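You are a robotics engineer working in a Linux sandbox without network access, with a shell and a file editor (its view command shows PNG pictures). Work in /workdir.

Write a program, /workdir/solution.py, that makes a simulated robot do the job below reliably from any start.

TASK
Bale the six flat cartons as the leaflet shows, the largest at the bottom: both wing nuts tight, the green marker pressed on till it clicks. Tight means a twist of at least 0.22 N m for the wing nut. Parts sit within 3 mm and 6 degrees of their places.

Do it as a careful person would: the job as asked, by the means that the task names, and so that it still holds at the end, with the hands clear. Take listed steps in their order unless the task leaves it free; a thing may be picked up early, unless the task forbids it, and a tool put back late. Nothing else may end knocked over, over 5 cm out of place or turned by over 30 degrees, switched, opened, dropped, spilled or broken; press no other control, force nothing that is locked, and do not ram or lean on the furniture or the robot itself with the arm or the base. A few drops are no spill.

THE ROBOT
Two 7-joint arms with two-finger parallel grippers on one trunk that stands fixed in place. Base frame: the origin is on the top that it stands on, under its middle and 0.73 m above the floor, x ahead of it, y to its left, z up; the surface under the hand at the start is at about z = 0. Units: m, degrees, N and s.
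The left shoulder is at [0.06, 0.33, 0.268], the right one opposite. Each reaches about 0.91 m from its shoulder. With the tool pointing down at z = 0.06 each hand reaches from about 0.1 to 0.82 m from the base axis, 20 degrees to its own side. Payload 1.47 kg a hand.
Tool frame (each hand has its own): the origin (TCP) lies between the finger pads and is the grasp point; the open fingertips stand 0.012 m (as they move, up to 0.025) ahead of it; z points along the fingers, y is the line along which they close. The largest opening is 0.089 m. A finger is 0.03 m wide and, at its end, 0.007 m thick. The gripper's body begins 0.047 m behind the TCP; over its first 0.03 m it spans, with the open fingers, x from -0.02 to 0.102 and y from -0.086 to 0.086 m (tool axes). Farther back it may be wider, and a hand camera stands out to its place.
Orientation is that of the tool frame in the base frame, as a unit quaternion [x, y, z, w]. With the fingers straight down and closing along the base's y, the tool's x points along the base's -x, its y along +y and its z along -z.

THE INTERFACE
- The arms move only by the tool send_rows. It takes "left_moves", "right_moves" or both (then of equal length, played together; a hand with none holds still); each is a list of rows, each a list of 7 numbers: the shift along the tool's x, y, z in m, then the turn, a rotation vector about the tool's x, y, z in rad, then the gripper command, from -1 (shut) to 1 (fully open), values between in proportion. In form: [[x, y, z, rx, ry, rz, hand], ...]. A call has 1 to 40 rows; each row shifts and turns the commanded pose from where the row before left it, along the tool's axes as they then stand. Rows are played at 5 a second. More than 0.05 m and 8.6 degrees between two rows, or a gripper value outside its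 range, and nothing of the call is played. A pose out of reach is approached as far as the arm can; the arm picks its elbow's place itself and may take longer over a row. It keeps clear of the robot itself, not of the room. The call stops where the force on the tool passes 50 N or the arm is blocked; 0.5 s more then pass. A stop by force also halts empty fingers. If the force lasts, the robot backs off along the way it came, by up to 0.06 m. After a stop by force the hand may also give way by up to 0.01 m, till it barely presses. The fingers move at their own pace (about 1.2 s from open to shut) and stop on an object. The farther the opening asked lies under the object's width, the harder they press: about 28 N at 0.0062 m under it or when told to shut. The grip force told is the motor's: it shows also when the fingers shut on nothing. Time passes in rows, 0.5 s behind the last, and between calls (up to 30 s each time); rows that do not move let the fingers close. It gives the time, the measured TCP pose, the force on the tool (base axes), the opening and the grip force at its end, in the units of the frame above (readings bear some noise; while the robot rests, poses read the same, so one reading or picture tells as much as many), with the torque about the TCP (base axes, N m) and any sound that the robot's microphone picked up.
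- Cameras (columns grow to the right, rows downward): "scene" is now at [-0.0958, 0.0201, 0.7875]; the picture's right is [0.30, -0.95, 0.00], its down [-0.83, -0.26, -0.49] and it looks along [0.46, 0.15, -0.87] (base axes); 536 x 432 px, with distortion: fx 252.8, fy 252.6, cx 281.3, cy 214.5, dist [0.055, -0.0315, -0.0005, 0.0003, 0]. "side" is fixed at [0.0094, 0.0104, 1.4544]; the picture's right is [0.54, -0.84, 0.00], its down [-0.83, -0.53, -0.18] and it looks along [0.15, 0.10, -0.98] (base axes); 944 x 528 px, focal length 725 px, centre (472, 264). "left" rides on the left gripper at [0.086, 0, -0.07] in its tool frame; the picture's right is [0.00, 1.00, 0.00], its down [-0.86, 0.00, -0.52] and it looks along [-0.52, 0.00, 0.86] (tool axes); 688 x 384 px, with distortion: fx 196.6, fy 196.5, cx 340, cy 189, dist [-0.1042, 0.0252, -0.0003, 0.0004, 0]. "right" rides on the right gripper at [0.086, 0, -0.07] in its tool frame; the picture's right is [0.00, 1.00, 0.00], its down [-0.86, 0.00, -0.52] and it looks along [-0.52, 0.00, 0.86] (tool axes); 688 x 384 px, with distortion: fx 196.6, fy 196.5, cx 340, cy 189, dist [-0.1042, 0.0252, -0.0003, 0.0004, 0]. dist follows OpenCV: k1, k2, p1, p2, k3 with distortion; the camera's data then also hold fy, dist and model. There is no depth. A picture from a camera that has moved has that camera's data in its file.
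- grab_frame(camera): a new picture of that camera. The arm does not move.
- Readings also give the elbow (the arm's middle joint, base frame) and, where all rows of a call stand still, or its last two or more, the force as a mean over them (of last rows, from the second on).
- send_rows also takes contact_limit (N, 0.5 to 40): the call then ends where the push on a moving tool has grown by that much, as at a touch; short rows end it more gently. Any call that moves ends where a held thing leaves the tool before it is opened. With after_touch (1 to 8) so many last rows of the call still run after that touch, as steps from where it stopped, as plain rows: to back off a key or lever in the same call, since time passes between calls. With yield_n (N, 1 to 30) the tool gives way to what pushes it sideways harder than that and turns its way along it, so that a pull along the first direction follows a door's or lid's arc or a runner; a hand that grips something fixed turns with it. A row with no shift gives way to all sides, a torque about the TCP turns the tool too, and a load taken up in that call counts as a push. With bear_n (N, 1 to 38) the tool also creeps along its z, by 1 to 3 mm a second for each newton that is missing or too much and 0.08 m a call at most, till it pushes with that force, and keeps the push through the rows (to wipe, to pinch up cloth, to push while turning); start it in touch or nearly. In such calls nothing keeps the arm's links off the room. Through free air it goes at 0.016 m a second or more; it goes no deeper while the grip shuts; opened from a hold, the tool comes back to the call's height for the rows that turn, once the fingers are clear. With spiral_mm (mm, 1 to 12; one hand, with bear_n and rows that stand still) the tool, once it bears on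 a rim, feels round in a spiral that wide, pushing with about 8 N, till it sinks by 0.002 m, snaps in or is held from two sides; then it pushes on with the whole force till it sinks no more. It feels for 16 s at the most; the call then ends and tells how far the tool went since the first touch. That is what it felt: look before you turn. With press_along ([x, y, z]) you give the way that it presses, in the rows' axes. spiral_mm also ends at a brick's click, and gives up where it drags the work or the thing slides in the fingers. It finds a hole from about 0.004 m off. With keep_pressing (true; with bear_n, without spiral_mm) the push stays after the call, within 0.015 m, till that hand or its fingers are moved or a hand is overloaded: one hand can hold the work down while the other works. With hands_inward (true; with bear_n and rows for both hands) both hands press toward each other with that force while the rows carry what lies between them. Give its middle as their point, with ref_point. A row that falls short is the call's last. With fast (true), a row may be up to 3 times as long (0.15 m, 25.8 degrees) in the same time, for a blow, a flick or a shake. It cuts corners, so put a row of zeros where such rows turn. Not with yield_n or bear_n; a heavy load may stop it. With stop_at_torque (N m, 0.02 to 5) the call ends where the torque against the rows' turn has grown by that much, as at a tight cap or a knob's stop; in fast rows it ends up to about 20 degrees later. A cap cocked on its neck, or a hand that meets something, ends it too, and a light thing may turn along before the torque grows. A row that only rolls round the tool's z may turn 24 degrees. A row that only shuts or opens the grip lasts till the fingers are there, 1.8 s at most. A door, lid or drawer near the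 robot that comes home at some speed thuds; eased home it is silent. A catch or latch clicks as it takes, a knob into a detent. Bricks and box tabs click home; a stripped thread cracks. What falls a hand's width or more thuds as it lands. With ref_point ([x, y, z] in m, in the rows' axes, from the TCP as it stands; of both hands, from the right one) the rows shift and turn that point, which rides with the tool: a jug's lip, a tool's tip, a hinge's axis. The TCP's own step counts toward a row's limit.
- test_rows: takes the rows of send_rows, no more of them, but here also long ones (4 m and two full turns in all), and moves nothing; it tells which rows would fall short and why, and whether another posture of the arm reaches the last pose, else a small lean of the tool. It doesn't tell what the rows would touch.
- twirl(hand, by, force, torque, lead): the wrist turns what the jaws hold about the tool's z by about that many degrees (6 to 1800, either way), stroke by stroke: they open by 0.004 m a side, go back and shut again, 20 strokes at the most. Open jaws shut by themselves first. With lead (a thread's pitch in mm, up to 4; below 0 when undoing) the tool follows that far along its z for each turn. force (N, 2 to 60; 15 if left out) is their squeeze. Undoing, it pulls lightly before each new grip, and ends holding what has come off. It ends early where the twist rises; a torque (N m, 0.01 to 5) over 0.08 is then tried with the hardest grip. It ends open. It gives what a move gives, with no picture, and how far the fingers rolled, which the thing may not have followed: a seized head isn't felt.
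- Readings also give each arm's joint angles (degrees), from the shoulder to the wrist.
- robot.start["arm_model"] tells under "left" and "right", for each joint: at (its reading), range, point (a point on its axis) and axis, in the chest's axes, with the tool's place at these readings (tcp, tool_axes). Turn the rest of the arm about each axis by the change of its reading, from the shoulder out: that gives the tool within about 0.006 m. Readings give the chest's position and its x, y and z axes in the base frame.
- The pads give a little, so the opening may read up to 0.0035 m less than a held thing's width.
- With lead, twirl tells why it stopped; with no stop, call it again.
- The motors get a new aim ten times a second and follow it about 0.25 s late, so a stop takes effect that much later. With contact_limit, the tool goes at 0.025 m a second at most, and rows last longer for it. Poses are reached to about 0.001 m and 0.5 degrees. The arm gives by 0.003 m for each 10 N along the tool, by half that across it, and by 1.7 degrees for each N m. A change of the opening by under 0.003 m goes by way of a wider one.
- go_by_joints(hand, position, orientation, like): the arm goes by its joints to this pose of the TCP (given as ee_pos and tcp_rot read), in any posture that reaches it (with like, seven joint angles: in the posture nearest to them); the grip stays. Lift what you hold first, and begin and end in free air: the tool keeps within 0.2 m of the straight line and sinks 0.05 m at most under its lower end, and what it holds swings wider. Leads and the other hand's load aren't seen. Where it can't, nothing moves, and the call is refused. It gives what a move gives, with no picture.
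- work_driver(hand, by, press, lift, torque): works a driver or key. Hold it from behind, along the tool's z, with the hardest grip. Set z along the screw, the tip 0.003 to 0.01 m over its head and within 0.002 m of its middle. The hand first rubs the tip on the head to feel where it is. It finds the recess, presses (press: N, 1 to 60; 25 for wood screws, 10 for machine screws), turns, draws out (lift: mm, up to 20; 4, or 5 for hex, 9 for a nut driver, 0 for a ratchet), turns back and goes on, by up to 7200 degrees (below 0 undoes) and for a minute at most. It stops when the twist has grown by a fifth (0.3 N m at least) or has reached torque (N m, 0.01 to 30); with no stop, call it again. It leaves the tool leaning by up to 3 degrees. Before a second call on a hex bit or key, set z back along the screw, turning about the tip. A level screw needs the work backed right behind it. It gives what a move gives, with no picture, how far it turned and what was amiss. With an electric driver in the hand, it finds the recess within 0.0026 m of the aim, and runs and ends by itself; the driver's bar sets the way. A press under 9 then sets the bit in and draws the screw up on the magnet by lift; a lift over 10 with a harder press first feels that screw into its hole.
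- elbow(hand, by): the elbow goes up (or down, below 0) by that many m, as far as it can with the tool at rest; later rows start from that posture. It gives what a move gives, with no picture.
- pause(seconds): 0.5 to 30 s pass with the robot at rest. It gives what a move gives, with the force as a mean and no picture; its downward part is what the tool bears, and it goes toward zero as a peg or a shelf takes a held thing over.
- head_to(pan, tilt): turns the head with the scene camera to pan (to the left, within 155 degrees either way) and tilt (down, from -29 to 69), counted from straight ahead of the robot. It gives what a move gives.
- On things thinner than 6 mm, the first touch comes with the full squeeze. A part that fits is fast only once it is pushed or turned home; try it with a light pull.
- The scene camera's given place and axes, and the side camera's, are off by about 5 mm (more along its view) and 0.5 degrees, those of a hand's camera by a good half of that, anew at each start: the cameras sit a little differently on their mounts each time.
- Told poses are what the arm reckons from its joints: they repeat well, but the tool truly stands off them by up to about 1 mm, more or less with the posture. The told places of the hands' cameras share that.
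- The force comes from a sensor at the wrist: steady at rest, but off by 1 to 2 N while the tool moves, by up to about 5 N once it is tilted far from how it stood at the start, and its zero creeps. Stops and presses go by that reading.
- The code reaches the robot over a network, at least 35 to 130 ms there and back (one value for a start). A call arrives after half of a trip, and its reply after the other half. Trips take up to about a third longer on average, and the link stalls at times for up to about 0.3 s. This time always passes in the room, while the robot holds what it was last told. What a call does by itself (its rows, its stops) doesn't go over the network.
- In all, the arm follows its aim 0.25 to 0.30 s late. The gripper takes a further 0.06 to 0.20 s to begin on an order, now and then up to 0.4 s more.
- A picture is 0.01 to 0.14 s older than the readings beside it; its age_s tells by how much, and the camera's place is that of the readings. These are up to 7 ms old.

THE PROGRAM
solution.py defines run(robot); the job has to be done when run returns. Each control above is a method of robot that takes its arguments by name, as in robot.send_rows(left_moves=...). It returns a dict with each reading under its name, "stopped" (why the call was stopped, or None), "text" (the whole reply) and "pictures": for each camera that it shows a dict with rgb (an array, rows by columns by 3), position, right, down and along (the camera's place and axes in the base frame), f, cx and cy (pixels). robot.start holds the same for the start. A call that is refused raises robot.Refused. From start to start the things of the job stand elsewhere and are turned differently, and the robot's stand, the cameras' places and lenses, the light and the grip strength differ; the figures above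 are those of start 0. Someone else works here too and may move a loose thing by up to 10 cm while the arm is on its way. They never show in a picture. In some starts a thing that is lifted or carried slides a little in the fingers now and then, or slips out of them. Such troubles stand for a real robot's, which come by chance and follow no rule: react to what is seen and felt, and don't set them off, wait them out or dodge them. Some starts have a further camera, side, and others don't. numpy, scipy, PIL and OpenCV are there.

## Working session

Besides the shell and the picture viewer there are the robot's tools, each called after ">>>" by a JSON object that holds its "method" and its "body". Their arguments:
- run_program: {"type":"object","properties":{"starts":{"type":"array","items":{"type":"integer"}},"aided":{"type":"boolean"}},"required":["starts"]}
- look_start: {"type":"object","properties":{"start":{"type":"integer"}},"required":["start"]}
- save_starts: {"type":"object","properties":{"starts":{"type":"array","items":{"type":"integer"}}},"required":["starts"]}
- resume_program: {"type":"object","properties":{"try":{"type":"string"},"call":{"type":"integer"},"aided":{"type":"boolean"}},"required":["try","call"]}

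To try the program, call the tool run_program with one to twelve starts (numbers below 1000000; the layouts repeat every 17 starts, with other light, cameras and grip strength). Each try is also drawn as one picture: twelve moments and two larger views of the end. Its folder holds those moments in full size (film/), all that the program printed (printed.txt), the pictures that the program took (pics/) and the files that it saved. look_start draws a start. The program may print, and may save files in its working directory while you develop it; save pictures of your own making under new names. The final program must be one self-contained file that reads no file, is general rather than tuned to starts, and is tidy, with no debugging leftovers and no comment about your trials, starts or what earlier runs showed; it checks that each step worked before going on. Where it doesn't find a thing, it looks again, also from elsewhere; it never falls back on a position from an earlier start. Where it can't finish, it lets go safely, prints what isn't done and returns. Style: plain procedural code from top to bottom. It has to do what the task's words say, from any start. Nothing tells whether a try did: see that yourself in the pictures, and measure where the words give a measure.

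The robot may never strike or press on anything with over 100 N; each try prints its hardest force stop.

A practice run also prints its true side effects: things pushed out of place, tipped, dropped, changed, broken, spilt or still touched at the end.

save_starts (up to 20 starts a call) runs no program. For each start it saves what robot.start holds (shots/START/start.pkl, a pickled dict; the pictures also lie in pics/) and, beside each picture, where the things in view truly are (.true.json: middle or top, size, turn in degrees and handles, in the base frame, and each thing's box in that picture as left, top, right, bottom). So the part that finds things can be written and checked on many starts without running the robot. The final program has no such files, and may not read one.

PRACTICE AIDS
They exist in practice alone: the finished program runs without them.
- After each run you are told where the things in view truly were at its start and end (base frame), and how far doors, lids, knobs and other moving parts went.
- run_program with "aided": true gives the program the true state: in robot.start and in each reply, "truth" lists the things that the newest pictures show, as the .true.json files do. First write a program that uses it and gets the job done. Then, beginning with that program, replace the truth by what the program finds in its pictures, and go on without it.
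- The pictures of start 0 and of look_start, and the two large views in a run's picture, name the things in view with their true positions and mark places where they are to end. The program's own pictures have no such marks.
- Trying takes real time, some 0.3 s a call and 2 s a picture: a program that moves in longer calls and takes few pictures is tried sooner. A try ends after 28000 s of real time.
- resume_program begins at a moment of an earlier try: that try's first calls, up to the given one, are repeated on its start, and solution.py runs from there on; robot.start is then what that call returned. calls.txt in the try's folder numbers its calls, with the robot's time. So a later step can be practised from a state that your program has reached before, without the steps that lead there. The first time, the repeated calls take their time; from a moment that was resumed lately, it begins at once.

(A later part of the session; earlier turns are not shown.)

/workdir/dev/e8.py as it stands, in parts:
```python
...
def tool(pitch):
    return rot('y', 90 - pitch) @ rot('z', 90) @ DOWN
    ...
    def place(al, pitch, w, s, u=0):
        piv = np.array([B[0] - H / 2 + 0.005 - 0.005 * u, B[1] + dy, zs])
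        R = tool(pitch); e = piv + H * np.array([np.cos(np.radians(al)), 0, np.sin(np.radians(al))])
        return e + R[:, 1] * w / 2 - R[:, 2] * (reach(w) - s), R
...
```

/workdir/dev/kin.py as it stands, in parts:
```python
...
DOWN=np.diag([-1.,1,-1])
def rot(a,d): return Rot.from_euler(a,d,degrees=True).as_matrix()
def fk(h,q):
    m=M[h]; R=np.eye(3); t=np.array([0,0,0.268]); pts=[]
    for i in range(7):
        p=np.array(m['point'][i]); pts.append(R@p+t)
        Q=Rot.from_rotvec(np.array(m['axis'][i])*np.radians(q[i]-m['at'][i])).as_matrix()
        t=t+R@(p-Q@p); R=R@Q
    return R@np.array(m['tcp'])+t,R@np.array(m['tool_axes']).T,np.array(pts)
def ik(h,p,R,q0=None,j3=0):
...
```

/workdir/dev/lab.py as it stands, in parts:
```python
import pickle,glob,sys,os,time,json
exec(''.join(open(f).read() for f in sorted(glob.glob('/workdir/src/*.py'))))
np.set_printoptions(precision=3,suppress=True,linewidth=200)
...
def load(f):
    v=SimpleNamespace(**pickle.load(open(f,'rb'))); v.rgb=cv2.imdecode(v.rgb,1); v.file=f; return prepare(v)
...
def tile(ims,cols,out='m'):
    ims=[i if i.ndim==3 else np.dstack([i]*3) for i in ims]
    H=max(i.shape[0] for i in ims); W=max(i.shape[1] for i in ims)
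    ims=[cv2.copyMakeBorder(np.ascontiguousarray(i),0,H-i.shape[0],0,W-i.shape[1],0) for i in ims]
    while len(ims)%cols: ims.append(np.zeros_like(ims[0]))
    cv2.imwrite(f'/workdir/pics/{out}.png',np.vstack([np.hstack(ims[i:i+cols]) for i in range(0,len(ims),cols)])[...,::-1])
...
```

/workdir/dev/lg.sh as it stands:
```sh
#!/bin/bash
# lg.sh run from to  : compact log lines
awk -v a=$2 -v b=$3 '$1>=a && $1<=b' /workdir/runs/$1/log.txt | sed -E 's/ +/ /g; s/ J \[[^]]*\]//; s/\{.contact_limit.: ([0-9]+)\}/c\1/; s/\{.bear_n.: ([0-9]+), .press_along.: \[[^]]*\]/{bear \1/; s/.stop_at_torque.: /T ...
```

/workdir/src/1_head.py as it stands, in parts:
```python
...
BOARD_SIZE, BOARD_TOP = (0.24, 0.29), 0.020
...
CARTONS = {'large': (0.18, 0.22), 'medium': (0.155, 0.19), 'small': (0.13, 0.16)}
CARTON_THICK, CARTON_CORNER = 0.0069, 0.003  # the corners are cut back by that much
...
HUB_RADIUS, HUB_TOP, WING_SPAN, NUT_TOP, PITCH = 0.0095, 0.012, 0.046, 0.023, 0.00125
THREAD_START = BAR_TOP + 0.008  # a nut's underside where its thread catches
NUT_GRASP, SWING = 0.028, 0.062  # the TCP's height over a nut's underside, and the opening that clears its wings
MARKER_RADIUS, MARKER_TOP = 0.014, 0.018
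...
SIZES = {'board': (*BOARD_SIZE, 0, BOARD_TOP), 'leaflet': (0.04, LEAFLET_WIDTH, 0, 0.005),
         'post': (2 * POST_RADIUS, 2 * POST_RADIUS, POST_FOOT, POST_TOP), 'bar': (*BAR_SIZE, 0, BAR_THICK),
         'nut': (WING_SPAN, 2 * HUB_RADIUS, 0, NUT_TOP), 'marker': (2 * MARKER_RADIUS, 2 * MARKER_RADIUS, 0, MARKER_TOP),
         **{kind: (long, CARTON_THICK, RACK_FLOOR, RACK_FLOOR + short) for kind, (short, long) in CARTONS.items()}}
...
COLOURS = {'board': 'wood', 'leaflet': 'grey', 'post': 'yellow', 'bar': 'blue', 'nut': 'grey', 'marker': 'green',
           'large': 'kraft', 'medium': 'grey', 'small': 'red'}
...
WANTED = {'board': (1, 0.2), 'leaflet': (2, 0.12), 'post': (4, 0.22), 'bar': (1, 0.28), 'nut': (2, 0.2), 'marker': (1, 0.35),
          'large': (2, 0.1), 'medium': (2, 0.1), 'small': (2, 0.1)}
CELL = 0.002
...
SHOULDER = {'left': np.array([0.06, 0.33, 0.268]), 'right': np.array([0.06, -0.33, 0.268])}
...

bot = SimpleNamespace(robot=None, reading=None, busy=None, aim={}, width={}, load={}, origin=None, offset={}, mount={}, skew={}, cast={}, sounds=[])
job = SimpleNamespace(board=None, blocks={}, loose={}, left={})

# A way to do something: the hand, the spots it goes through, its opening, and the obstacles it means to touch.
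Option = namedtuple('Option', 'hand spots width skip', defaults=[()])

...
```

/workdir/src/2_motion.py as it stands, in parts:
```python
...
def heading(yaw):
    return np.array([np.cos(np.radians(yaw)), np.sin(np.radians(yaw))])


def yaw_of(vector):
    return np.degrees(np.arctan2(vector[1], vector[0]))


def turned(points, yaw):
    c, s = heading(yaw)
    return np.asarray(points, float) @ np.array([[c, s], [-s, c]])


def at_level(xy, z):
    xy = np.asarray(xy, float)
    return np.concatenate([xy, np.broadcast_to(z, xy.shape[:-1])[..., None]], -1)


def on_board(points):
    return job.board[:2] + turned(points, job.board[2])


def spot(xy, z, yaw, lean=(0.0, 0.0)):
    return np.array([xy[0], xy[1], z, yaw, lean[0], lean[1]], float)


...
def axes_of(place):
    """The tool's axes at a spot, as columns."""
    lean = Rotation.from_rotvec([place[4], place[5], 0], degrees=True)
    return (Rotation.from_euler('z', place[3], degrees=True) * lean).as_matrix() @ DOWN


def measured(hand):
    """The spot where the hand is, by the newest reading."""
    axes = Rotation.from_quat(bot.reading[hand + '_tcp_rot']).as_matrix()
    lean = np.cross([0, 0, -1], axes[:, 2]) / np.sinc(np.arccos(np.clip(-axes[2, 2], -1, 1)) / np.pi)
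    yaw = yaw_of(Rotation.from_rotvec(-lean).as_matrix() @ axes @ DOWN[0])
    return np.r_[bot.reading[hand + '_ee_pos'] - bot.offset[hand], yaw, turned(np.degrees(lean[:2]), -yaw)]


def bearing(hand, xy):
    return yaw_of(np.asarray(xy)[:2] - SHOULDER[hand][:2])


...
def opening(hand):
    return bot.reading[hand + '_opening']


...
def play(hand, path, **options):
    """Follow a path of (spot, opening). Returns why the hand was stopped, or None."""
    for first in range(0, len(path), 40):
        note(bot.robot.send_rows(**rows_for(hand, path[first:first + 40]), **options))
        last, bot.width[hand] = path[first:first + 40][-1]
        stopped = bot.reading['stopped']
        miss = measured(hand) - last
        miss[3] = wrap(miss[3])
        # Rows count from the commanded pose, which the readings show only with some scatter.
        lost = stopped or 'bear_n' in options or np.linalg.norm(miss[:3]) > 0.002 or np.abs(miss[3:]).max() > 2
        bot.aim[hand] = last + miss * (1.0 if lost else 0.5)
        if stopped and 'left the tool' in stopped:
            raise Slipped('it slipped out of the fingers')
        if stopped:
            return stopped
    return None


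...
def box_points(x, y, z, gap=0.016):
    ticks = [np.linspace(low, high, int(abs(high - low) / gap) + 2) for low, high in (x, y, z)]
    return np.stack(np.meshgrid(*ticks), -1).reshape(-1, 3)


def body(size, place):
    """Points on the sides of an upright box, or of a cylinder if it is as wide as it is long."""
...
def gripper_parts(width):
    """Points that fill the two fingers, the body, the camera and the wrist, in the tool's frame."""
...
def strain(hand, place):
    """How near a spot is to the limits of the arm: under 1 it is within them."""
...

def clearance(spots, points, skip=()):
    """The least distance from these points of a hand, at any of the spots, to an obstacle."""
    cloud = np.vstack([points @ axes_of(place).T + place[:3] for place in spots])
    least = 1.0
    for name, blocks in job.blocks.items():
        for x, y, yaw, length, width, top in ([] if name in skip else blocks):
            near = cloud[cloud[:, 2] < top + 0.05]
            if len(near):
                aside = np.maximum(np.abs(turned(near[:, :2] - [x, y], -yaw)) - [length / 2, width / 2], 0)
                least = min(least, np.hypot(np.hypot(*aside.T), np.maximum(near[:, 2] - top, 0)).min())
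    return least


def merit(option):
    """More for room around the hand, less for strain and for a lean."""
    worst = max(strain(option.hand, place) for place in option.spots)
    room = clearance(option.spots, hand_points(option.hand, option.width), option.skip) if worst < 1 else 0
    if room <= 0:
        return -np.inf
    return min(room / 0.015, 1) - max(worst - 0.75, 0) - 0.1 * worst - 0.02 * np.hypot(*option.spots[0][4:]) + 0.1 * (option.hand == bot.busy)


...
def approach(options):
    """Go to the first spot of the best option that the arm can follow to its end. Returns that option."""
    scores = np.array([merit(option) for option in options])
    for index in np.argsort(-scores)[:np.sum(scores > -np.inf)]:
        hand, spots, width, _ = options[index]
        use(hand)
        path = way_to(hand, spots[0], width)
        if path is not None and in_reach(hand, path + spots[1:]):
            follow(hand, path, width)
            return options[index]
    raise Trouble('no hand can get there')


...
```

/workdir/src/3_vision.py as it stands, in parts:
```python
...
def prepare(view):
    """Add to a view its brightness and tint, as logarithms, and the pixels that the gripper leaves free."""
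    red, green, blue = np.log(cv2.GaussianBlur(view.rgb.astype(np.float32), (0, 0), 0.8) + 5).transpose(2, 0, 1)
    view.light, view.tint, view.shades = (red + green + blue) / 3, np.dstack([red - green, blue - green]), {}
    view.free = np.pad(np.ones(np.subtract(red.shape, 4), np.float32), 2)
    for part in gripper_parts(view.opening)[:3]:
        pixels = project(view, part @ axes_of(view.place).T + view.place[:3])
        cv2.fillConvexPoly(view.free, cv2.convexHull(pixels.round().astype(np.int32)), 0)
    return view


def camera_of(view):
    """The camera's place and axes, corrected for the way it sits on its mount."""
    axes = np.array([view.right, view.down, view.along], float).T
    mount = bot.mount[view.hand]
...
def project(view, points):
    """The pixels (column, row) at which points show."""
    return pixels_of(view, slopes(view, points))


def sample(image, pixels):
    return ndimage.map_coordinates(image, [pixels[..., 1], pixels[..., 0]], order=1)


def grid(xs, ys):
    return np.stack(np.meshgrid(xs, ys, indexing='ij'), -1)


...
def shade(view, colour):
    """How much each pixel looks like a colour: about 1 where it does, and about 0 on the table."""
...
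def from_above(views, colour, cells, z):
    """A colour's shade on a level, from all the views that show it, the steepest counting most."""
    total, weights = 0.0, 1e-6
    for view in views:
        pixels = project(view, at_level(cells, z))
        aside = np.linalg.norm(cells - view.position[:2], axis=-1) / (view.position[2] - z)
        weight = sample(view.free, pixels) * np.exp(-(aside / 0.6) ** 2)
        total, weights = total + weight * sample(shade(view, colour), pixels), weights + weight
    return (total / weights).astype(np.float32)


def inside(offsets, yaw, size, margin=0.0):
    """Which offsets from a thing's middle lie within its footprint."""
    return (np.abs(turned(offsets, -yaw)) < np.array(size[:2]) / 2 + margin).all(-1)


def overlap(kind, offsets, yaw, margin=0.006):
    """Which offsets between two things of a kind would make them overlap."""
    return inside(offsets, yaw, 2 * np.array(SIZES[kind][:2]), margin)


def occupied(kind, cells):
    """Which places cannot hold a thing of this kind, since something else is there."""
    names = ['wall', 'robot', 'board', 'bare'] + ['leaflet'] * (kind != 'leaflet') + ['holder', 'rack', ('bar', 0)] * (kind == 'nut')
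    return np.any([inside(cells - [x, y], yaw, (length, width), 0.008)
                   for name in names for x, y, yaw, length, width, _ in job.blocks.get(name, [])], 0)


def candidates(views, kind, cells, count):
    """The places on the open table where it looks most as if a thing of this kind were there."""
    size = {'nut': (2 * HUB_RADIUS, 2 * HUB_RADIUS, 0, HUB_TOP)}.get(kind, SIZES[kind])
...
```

```bash
cd /workdir && cp -r src /tmp/src_v1 && python - <<'E'
def sub(p, a, b, n=1):
    s=open(p).read(); assert s.count(a)>=1, (p,a); open(p,'w').write(s.replace(a,b) if n==0 else s.replace(a,b,n))
H,M,V,S=['/workdir/src/'+f for f in ('1_head.py','2_motion.py','3_vision.py','4_steps.py')]
sub(H,"THREAD_START =","WING = ((0.009, 0.004), (0.020, 0.010), (0.023, 0.020), (0.016, 0.023), (0.009, 0.012))  # its corners, out and up\nTHREAD_START =")
sub(H,'''its opening, and the obstacles it means to touch.
Option = namedtuple('Option', 'hand spots width skip', defaults=[()])''','''its opening, the obstacles it means to touch,
# and what else speaks against it.
Option = namedtuple('Option', 'hand spots width skip cost', defaults=[(), 0.0])''')
sub(H,"origin=None, ","")
sub(H,"job = SimpleNamespace(board=None, blocks={}, loose={}, left={})","job = SimpleNamespace(board=None, blocks={}, loose={}, left={}, tight=False)")
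sub(M,'''def measured(hand):
    """The spot where the hand is, by the newest reading."""
    axes = Rotation.from_quat(bot.reading[hand + '_tcp_rot']).as_matrix()
    lean''','''def spot_of(point, axes):
    """The spot at a point with these axes of the tool."""
    lean''')
sub(M,'''    return np.r_[bot.reading[hand + '_ee_pos'] - bot.offset[hand], yaw, turned(np.degrees(lean[:2]), -yaw)]
''','''    return np.r_[point, yaw, turned(np.degrees(lean[:2]), -yaw)]


def measured(hand):
    """The spot where the hand is, by the newest reading."""
    return spot_of(bot.reading[hand + '_ee_pos'] - bot.offset[hand], Rotation.from_quat(bot.reading[hand + '_tcp_rot']).as_matrix())
''')
sub(M,'''        if stopped and 'left the tool' in stopped:
''','''        if hand in bot.load and (opening(hand) < 0.002 or 'left the tool' in (stopped or '')):
''')
sub(M,'''def clearance(spots, points, skip=()):
    """The least distance from these points of a hand, at any of the spots, to an obstacle."""
    cloud = np.vstack([points @ axes_of(place).T + place[:3] for place in spots])
    least = 1.0
''','''def inside(offsets, yaw, size, margin=0.0):
    """Which offsets from a thing's middle lie within its footprint."""
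    return (np.abs(turned(offsets, -yaw)) < np.array(size[:2]) / 2 + margin).all(-1)


def ground(cells, names=('table', 'board', 'pile', 'bar', 'holder')):
    """The height of what a small thing would lie on at these places."""
    return np.max([top * inside(cells - [x, y], yaw, (length, width))
                   for name in names for x, y, yaw, length, width, top in job.blocks.get(name, [])], 0)


def clearance(spots, points, skip=(), below=0.05):
    """The least distance from these points of a hand, at any of the spots, to an obstacle.

    Obstacles that end more than a given distance below all of the points do not count.
    """
    cloud = np.vstack([points @ axes_of(place).T + place[:3] for place in spots])
    least, lowest = 1.0, cloud[:, 2].min()
''')
sub(M,'''            near = cloud[cloud[:, 2] < top + 0.05]
            if len(near):
''','''            if top > lowest - below:
                near = cloud[cloud[:, 2] < top + 0.05]
''')
sub(M,"option.width), option.skip) if worst < 1 else 0","option.width), option.skip, 0) if worst < 1 else 0")
sub(M,'''    return min(room / 0.015, 1) - max(worst - 0.75, 0) - 0.1 * worst - 0.02 * np.hypot(*option.spots[0][4:]) + 0.1 * (option.hand == bot.busy)''',
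'''    return min(room / 0.015, 1) - max(worst - 0.75, 0) - 0.1 * worst + 0.1 * (option.hand == bot.busy) - option.cost''')
sub(M,'"""More for room around the hand, less for strain and for a lean."""','"""More for room around the hand, less for strain."""')
sub(M,"hand, spots, width, _ = options[index]","hand, spots, width = options[index][:3]")
sub(V,'''def inside(offsets, yaw, size, margin=0.0):
    """Which offsets from a thing's middle lie within its footprint."""
    return (np.abs(turned(offsets, -yaw)) < np.array(size[:2]) / 2 + margin).all(-1)


''','')
sub(V,'''def occupied(kind, cells):
    """Which places cannot hold a thing of this kind, since something else is there."""
    names = ['wall', 'robot', 'board', 'bare'] + ['leaflet'] * (kind != 'leaflet') + ['holder', 'rack', ('bar', 0)] * (kind == 'nut')
    return np.any([inside(cells - [x, y], yaw, (length, width), 0.008)
                   for name in names for x, y, yaw, length, width, _ in job.blocks.get(name, [])], 0)
''','''def taken_by(names, cells):
    """Which places lie within any of the named obstacles."""
    return np.any([inside(cells - [x, y], yaw, (length, width), 0.008)
                   for name in names for x, y, yaw, length, width, _ in job.blocks.get(name, [])], 0)


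def occupied(kind, cells):
    """Which places cannot hold a waiting thing of this kind, since something else is there."""
    return taken_by(['wall', 'robot', 'board', 'bare'] + ['leaflet'] * (kind != 'leaflet')
                    + ['holder', 'rack', ('bar', 0)] * (kind == 'nut'), cells)
''')
sub(V,'''    for part in gripper_parts(view.opening)[:3]:
        pixels = project(view, part @ axes_of(view.place).T + view.place[:3])
        cv2.fillConvexPoly(view.free, cv2.convexHull(pixels.round().astype(np.int32)), 0)
    return view
''','''    for part in gripper_parts(view.opening)[:3]:
        blank(view, part @ axes_of(view.place).T + view.place[:3])
    return view


def blank(view, points):
    """Leave the outline of a convex thing out of a view."""
    cv2.fillConvexPoly(view.free, cv2.convexHull(project(view, points).round().astype(np.int32)), 0)
''')
sub(V,"aside = np.linalg.norm(cells - view.position[:2], axis=-1) / (view.position[2] - z)","aside = np.linalg.norm(cells - view.position[:2], axis=-1) / (view.position[2] - z)")
open(V,'a').write('''

# ---------------------------------------------------------------- finding a part that has fallen

def without_lookalikes(view, kind):
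    """Leave out of a view the things in their places that have the colour of this kind of part."""
    names = {'post': ['posts'], 'nut': ['studs', 'pin', 'nuts']}.get(kind, []) + [(kind, index) for index in range(WANTED[kind][0])]
    for name in names:
        for x, y, yaw, length, width, top in job.blocks.get(name, []):
            blank(view, body((length + 0.005, width + 0.005, ground(np.array([x, y])), top), np.array([x, y, yaw])))
    if kind in ('nut', 'marker'):  # the rim of the medium cartons is grey with a green stripe
        (inner_x, inner_y), (x, y) = np.array(CARTONS['small']) / 2, np.array(CARTONS['medium']) / 2 + 0.002
        for xs, ys in (((inner_x, x), (-y, y)), ((-x, x), (inner_y, y))):
            strip = box_points(xs, ys, (BOARD_TOP + 2 * CARTON_THICK, BOARD_TOP + 4 * CARTON_THICK))
            for side in (1, -1):
                blank(view, at_level(on_board(side * strip[:, :2]), strip[:, 2]))
    return view


def blobs(views, kind, count):
    """The places on any level where a patch of a part's colour stands out most."""
    cells = grid(np.arange(-0.03, 0.75, CELL), np.arange(-0.55, 0.75, CELL))
    level = ground(cells) + 0.01
    image = from_above(views, COLOURS[kind], cells, level).clip(0, 1)
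    size = SIZES[kind][1] / CELL
    score = cv2.GaussianBlur(image, (0, 0), 0.4 * size) - cv2.GaussianBlur(image, (0, 0), 1.5 * size)
    score[taken_by(['wall', 'robot', 'leaflet', 'bare'], cells)] = -1
    found = []
    for _ in range(count):
        at = np.unravel_index(score.argmax(), score.shape)
        found.append(np.r_[cells[at], level[at]])
        score[np.linalg.norm(cells - cells[at], axis=-1) < 0.04] = -1
    return found


def pieces_of(kind):
    """Points round each convex piece of a part, about its middle, with z along its axis."""
    length, width, foot, top = SIZES[kind]
    if kind == 'nut':
        wing = np.array([(out, side, up - top / 2) for out, up in WING for side in (0.0015, -0.0015)])
        return [body((width, width, -top / 2, HUB_TOP - top / 2), np.zeros(3)), wing, wing * [-1, 1, 1]]
    return [body((length, width, (foot - top) / 2, (top - foot) / 2), np.zeros(3))]


def covered(view, image, pieces):
    """The sum of an image within the outline of some convex pieces, for each of many poses."""
    sums = []
    for outlines in zip(*[(project(view, piece) * 16).astype(np.int32) for piece in pieces]):
        left, top, width, height = cv2.boundingRect(np.vstack(outlines).clip(0) // 16)
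        window = image[top:top + height + 1, left:left + width + 1]
        mask = np.zeros(window.shape, np.uint8)
        for outline in outlines if window.size else []:
            cv2.fillConvexPoly(mask, cv2.convexHull(outline) - (16 * left, 16 * top), 1, shift=4)
        sums.append(window[mask > 0].sum())
    return np.array(sums)


def pose_of(views, kind, near):
    """The middle and the axes of a part that lies in any way near a point, and the share of it that shows in its colour."""
    pieces, random, count = pieces_of(kind), np.random.default_rng(0), 150
    size = np.linalg.norm(np.vstack(pieces), axis=1).max()
    holes = {'nut': [(-1, -NUT_TOP / 2), (1, HUB_TOP - NUT_TOP / 2)], 'marker': [(-1, -MARKER_TOP / 2)]}.get(kind, [])
    colours, darks, scales = [], [], [view.f / np.linalg.norm(view.position - near) for view in views]
    for view, scale in zip(views, scales):
        colour = (255 * shade(view, COLOURS[kind]).clip(0, 1)).astype(np.uint8)
        around = cv2.medianBlur(colour, int(2 * SIZES[kind][1] * scale) * 2 + 1)
        colours.append((cv2.subtract(colour, around) / 255 - 0.3) * view.free)
        dark = (cv2.blur(view.light, (int(0.02 * scale) | 1,) * 2) - view.light).clip(0, 0.6) / 0.6 - 0.4
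        darks.append(cv2.blur(dark * view.free, (int(0.005 * scale) | 1,) * 2) * (0.009 * scale) ** 2)

    def score(middles, axes):
        total = 0.0
        for view, colour, dark in zip(views, colours, darks):
            total += covered(view, colour, [piece @ axes.transpose(0, 2, 1) + middles[:, None] for piece in pieces])
            for side, up in holes:
                facing = side * (axes[:, :, 2] * (view.position - middles)).sum(1) > 0
                total += facing * sample(dark, project(view, middles + up * axes[:, :, 2]))
        return total

    cells = near[:2] + grid(*[np.arange(-0.021, 0.022, 0.003)] * 2).reshape(-1, 2)
    cells = np.vstack([at_level(cells, z) for z in np.arange(0.005, 0.11, 0.004)])
    patch = sum(sample(cv2.GaussianBlur(colour, (0, 0), 0.006 * scale), project(view, cells))
                for view, colour, scale in zip(views, colours, scales))
    middles = np.tile(cells[patch.argmax()], (count, 1))
    tilts = random.choice([0] if kind == 'bar' else [0, 90, 90, 180], count)
    axes = Rotation.from_euler('zxz', np.c_[random.normal(0, 15, count), tilts, random.uniform(0, 360, count)], degrees=True).as_matrix()
    scores = score(middles, axes)
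    for span, steps, keep in ((0.25 * size, 25, 40), (0.1 * size, 40, 12), (0.0015, 60, 4), (0.0005, 60, 1)):
        for _ in range(steps):
            shifts, turns = random.normal(0, span, (2, len(scores), 3)) * random.random((2, len(scores), 3))
            new_middles, new_axes = middles + shifts, Rotation.from_rotvec(turns / size).as_matrix() @ axes
            new = score(new_middles, new_axes)
            better = new > scores
            middles[better], axes[better], scores[better] = new_middles[better], new_axes[better], new[better]
        best = np.argsort(-scores)[:keep]
        middles, axes, scores = middles[best], axes[best], scores[best]
    area = sum(covered(view, view.free / 2 + 0.5, [(piece @ axes[0].T + middles)[None] for piece in pieces])[0] for view in views)
    return middles[0], axes[0], scores[0] / max(area, 1)
''')
E
grep -n "stray_post" -A3 runs/032_start32/log.txt | grep -v look | head; bash dev/lg.sh 032_start32 222 230 330 | head; awk '$1==227' runs/032_start32/log.txt | cut -c1-400
```

```text
 222 415.1 . l 1 [0.2679, 0.0379, 0.0609] a [165, 0, 0] w 0.0157 F [0.1, 2.2, 0.4] Mz 0.0 
 222 416.6 < take ('left', np.float64(0.060975132427291225))
 223 416.6 . l 4 [0.2677, 0.0377, 0.1212] a [165, 0, 0] w 0.0157 F [-0.2, -0.1, -0.3] Mz -0.01 
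 224 418.0 TEST left hand would fall short: row 14, 15 (row 14: joint 6, 7 at its end (1 is at the shoulder); short by 0.007 m and 5.0 degrees; another posture of the arm reach
 225 418.0 TEST left hand would fall short: row 14, 15, 16 (row 14: joint 6, 7 at its end (1 is at the shoulder); short by 0.009 m and 8.0 degrees; another posture of the arm r
 227 418.0 . l 14 [0.3164, 0.1302, 0.17] a [90, 27, 28] w 0.0157 F [-0.6, 0.3, -1.5] Mz 0.06 row 14 (left hand): the arm was blocked (forearm on something ou 
 227 421.9 EVENT post the arm was held up on its way
 228 421.9 . l 2 [0.3155, 0.1302, 0.2208] a [90, 27, 28] w 0.0157 F [-0.4, 0.2, -1.6] Mz 0.03 
 229 422.9 . l 12 [0.3165, 0.1302, 0.3306] a [142, 0, 0] w 0.0887 F [0.0, 0.0, 0.2] Mz 0.01 ['heard: thud']
 227   418.0      . l 14  [0.3164, 0.1302, 0.17] a [90, 27, 28] w 0.0157 F [-0.6, 0.3, -1.5] Mz 0.06 J [145, -105, -62, 123, 120, -93, -176] row 14 (left hand): the arm was blocked (forearm on something ou 
 227   421.9      EVENT post the arm was held up on its way
```

```bash
cd /workdir && cat dev/kin.py | head -40; python - <<'E'
import pickle,glob,numpy as np
s=pickle.load(open(glob.glob('/workdir/shots/*/start.pkl')[0],'rb'))
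m=s['arm_model']['left']
for j in (m['joints'] if isinstance(m,dict) and 'joints' in m else m): print(j)
E
cat runs/03*/log.txt | grep TEST | sed -E 's/.*TEST //; s/row [0-9, ]+\(row [0-9]+: //; s/short by.*//' | sort | uniq -c | sort -rn | head
```

```text
import numpy as np, pickle
from scipy.spatial.transform import Rotation as Rot
from scipy.optimize import least_squares
np.set_printoptions(precision=3, suppress=True, linewidth=200)
M=pickle.load(open('/workdir/shots/0/start.pkl','rb'))['arm_model']
DOWN=np.diag([-1.,1,-1])
def rot(a,d): return Rot.from_euler(a,d,degrees=True).as_matrix()
def fk(h,q):
    m=M[h]; R=np.eye(3); t=np.array([0,0,0.268]); pts=[]
    for i in range(7):
        p=np.array(m['point'][i]); pts.append(R@p+t)
        Q=Rot.from_rotvec(np.array(m['axis'][i])*np.radians(q[i]-m['at'][i])).as_matrix()
        t=t+R@(p-Q@p); R=R@Q
    return R@np.array(m['tcp'])+t,R@np.array(m['tool_axes']).T,np.array(pts)
def ik(h,p,R,q0=None,j3=0):
    s=1 if h=='right' else -1
    j1=s*np.degrees(np.arctan2(p[1]+s*0.33,p[0]-0.06))
    yaw=np.degrees(np.arctan2(-R[1,0],-R[0,0]))
    if q0 is None: q0=[j1,0,0,130,0,50,(j1-s*yaw)%360-180]
    def f(q):
        a,A,_=fk(h,q); return np.r_[(a-p)*100,Rot.from_matrix(A@R.T).as_rotvec()*20,(q[2]-j3)*0.002]
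    r=least_squares(f,q0,bounds=np.array(M[h]['range']).T+[[-20],[20]])
    return r.x,np.abs(r.fun[:6]).max()/100,fk(h,r.x)[2]
if __name__=='__main__':
    print(fk('left',[0]*7)); 
    for yaw in (90,-90):
      for yb in (0.05,0.15,0.3):
        for p,pitch in (((0.34,yb,0.29),50),((0.34,yb,0.16),50),((0.36,yb,0.06),62)):
            q,e,pts=ik('left',np.array(p),rot('y',90-pitch)@rot('z',yaw)@DOWN); print(yaw,p,pitch,q.round(),round(e,4),'elb',pts[3],'wr',pts[4])
    for y in (0.256,0.42,0.67):
        for z in (0.14,0.37):
            q,e,pts=ik('left',np.array([0.315,y,z]),rot('z',180)@DOWN); print(y,z,q.round(),round(e,4),'elb',pts[3],'wr',pts[4])
    for p in ((0.221,-0.259,0.078),(0.171,-0.159,0.078),(0.159,-0.205,0.027),(0.209,-0.278,0.027),(0.417,0.36,0.078),(0.315,0.42,0.1),(0.645,-0.139,0.027),(0.108,0.113,0.027)):
        q,e,pts=ik('right',np.array(p),rot('z',-90)@DOWN); print(p,q.round(),round(e,4),'elb',pts[3],'wr',pts[4])
at
range
point
axis
slides
tcp
tool_axes
     81 right hand would fall short: the arm would meet the other arm; 
      6 left hand would fall short: the arm would meet the other arm; 
      6 left hand would fall short: joint 6, 7 at its end (1 is at the shoulder); 
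      3 left hand would fall short: joint 1 at its end (1 is at the shoulder); 
      1 left hand would fall short: joint 1, 7 at its end (1 is at the shoulder); 
```

```bash
cd /workdir && cat > dev/k2.py <<'E'
exec(open('/workdir/dev/kin.py').read().split('if __name__')[0])
print(M['right']['range']); print(fk('right',[0]*7)[2], fk('right',[0]*7)[0])
for r in (0.25,0.35,0.45,0.55,0.65):
    out=[]
    for lean in (-45,-30,-15,0,30,60):
        q,e,pts=ik('right',np.array([0.06+r,-0.33,0.04]),rot('y',-lean)@rot('z',180)@DOWN); out.append('%d:J6=%.0f J4=%.0f ez=%.2f%s'%(lean,q[5],q[3],pts[3][2],'!' if e>1e-3 else ''))
    print(r,*out,sep=' | ')
for r in (0.25,0.35,0.45,0.55,0.65):
    out=[]
    for lean in (15,30,45,60):
        q,e,pts=ik('right',np.array([0.06+r,-0.33,0.04]),rot('x',lean)@rot('z',270)@DOWN); out.append('%d:%s%s'%(lean,q.round().astype(int)[[0,2,4,5,6]],'!' if e>1e-3 else ''))
    print(r,*out,sep=' | ')
E
python dev/k2.py
```

```text
[[-175.0, 175.0], [-116.0, 118.0], [-175.0, 175.0], [-3.0, 181.0], [-175.0, 175.0], [-95.0, 178.0], [-175.0, 175.0]]
[[ 0.06  -0.33   0.268]
 [ 0.06  -0.33   0.268]
 [ 0.06  -0.33   0.561]
 [ 0.112 -0.33   0.561]
 [ 0.035 -0.33   0.904]
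 [ 0.035 -0.33   0.904]
 [-0.041 -0.33   1.001]] [-0.041 -0.33   1.15 ]
0.25 | -45:J6=74 J4=134 ez=0.53 | -30:J6=58 J4=147 ez=0.56 | -15:J6=43 J4=160 ez=0.57 | 0:J6=26 J4=173 ez=0.56 | 30:J6=-36 J4=192 ez=0.56 | 60:J6=-115 J4=179 ez=0.21
0.35 | -45:J6=83 J4=110 ez=0.49 | -30:J6=65 J4=125 ez=0.53 | -15:J6=46 J4=140 ez=0.55 | 0:J6=26 J4=154 ez=0.56 | 30:J6=-29 J4=174 ez=0.56 | 60:J6=-101 J4=169 ez=0.41
0.45 | -45:J6=96 J4=80 ez=0.42 | -30:J6=75 J4=100 ez=0.48 | -15:J6=54 J4=118 ez=0.52 | 0:J6=32 J4=133 ez=0.54 | 30:J6=-20 J4=155 ez=0.54 | 60:J6=-79 J4=156 ez=0.45
0.55 | -45:J6=120 J4=23 ez=0.27! | -30:J6=91 J4=64 ez=0.39 | -15:J6=65 J4=90 ez=0.46 | 0:J6=41 J4=109 ez=0.50 | 30:J6=-10 J4=135 ez=0.51 | 60:J6=-63 J4=140 ez=0.44
0.65 | -45:J6=107 J4=23 ez=0.28! | -30:J6=101 J4=23 ez=0.28! | -15:J6=87 J4=41 ez=0.33 | 0:J6=54 J4=79 ez=0.43 | 30:J6=1 J4=112 ez=0.47 | 60:J6=-49 J4=120 ez=0.42
0.25 | 15:[  -7    0   30   31 -123] | 30:[ -18    0   43   44 -146] | 45:[ -29    0   47   57 -159] | 60:[ -37    0   47   70 -167]
0.35 | 15:[  -5    0   29   32 -121] | 30:[ -14    0   44   44 -141] | 45:[ -22    0   50   58 -152] | 60:[ -29    0   53   72 -160]
0.45 | 15:[  -5    0   26   37 -116] | 30:[ -11    0   42   48 -134] | 45:[ -18    0   50   61 -145] | 60:[ -24    0   55   75 -151]
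0.55 | 15:[  -5    0   22   45 -110] | 30:[ -10    0   38   54 -126] | 45:[ -15    0   48   66 -136] | 60:[ -20    0   56   79 -142]
0.65 | 15:[  -4    0   18   57 -105] | 30:[  -9    0   33   64 -116] | 45:[ -14    0   45   75 -124] | 60:[ -18    0   56   87 -127]
```

```bash
cd /workdir && cat > dev/k3.py <<'E'
exec(open('/workdir/dev/lab.py').read()); exec(open('/workdir/dev/kin.py').read().split('if __name__')[0])
def unit(v): return v/np.linalg.norm(v)
def posture(hand, place):
    camera, _, along = axes_of(place).T
    back = place[:3] - 0.246 * along
    forearm = np.r_[heading(bearing(hand, back)), 0]
    for _ in range(3):
        outward = unit(forearm - along * (forearm @ along))
        arm = back - 0.076 * outward - SHOULDER[hand]
        stretch = np.linalg.norm(arm)
        slope = np.arcsin(arm[2] / stretch) - np.arccos(min((stretch ** 2 + 0.035) / (0.703 * stretch), 1)) - 0.22
        forearm = np.r_[np.cos(slope) * heading(yaw_of(arm)), np.sin(slope)]
    return stretch, np.degrees(np.arcsin(forearm @ outward if forearm@along>0 else 1)), np.degrees(np.arccos(np.clip(camera @ outward,-1,1)))
rng=np.random.default_rng(1)
for i in range(26):
    r=rng.uniform(.25,.65); pl=spot([.06+r,-.33],rng.uniform(.03,.15),rng.uniform(40,320),(0,rng.choice([-30,-20,20,45,60])))
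    q,e,pts=ik('right',pl[:3],axes_of(pl)); print(pl[[0,2,3,5]].round(2),'J5 %.0f J6 %.0f J7 %.0f st %.2f'%(q[4],q[5],q[6],np.linalg.norm(pts[4]-SHOULDER['right'])),'!'*int(e>1e-3),np.round(posture('right',pl),2))
E
python dev/k3.py
```

```text
[ 0.51  0.14 80.36 60.  ] J5 -47 J6 89 J7 143 st 0.48  [  0.48  88.56 142.14]
[  0.43   0.08 271.76  60.  ] J5 51 J6 77 J7 -154 st 0.39  [  0.39  76.86 152.43]
[ 0.47  0.1  47.72 60.  ] J5 -27 J6 102 J7 157 st 0.53  [  0.53  90.   156.71]
[  0.53   0.07 260.76  45.  ] J5 55 J6 58 J7 -139 st 0.41  [  0.41  58.29 137.04]
[  0.43   0.08  77.53 -20.  ] J5 34 J6 38 J7 67 st 0.30  [ 0.3  38.02 68.76]
[  0.39   0.06 250.1   20.  ] J5 41 J6 31 J7 -113 st 0.25  [  0.25  30.72 109.92]
[  0.42   0.09 314.61  45.  ] J5 22 J6 82 J7 -160 st 0.45  [  0.45  82.34 159.32]
[  0.6    0.09 117.53  60.  ] J5 -78 J6 61 J7 140 st 0.44  [  0.43  60.73 137.45]
[  0.37   0.15 184.5  -20.  ] J5 -1 J6 70 J7 -3 st 0.35  [ 0.35 69.97  2.99]
[  0.56   0.12 211.64 -30.  ] J5 -13 J6 87 J7 -22 st 0.55  [ 0.55 86.62 21.93]
[  0.68   0.03 188.    60.  ] J5 -15 J6 -54 J7 2 st 0.41  [  0.44  31.13 169.39]
[  0.33   0.11 278.74  20.  ] J5 24 J6 52 J7 -128 st 0.24  [  0.24  51.6  126.8 ]
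[  0.55   0.06 275.17  20.  ] J5 27 J6 47 J7 -122 st 0.43  [  0.43  47.02 121.55]
[ 0.51  0.12 81.42 20.  ] J5 -24 J6 54 J7 122 st 0.41  [  0.41  54.42 121.43]
[  0.64   0.11 260.39  60.  ] J5 61 J6 76 J7 -133 st 0.52  [  0.52  75.85 132.03]
[  0.63   0.05  62.83 -30.  ] J5 49 J6 39 J7 71 st 0.46  [ 0.46 38.4  72.98]
[  0.65   0.13 285.43 -20.  ] J5 -25 J6 53 J7 -84 st 0.51  [ 0.51 53.46 84.77]
[  0.42   0.03 220.8   20.  ] J5 66 J6 13 J7 -102 st 0.26  [ 0.24 11.94 86.31]
[  0.6    0.13 118.93  20.  ] J5 -28 J6 42 J7 87 st 0.44  [ 0.44 42.29 85.72]
[  0.57   0.13 309.83 -20.  ] J5 -29 J6 35 J7 -102 st 0.40  [  0.39  34.74 103.74]
[  0.37   0.09 290.52  45.  ] J5 33 J6 71 J7 -154 st 0.35  [  0.35  71.42 153.36]
[  0.55   0.03 228.57  20.  ] J5 46 J6 22 J7 -92 st 0.37  [ 0.37 21.34 87.19]
[  0.68   0.13 287.95 -30.  ] J5 -37 J6 55 J7 -77 st 0.53  [ 0.53 54.98 77.69]
[ 0.41  0.12 99.27 45.  ] J5 -50 J6 63 J7 139 st 0.31  [  0.31  62.92 137.58]
[  0.64   0.04 271.14  20.  ] J5 26 J6 51 J7 -115 st 0.52  [  0.52  50.7  114.49]
[  0.46   0.07 233.57 -30.  ] J5 -22 J6 64 J7 -29 st 0.42  [ 0.42 63.95 29.26]
```

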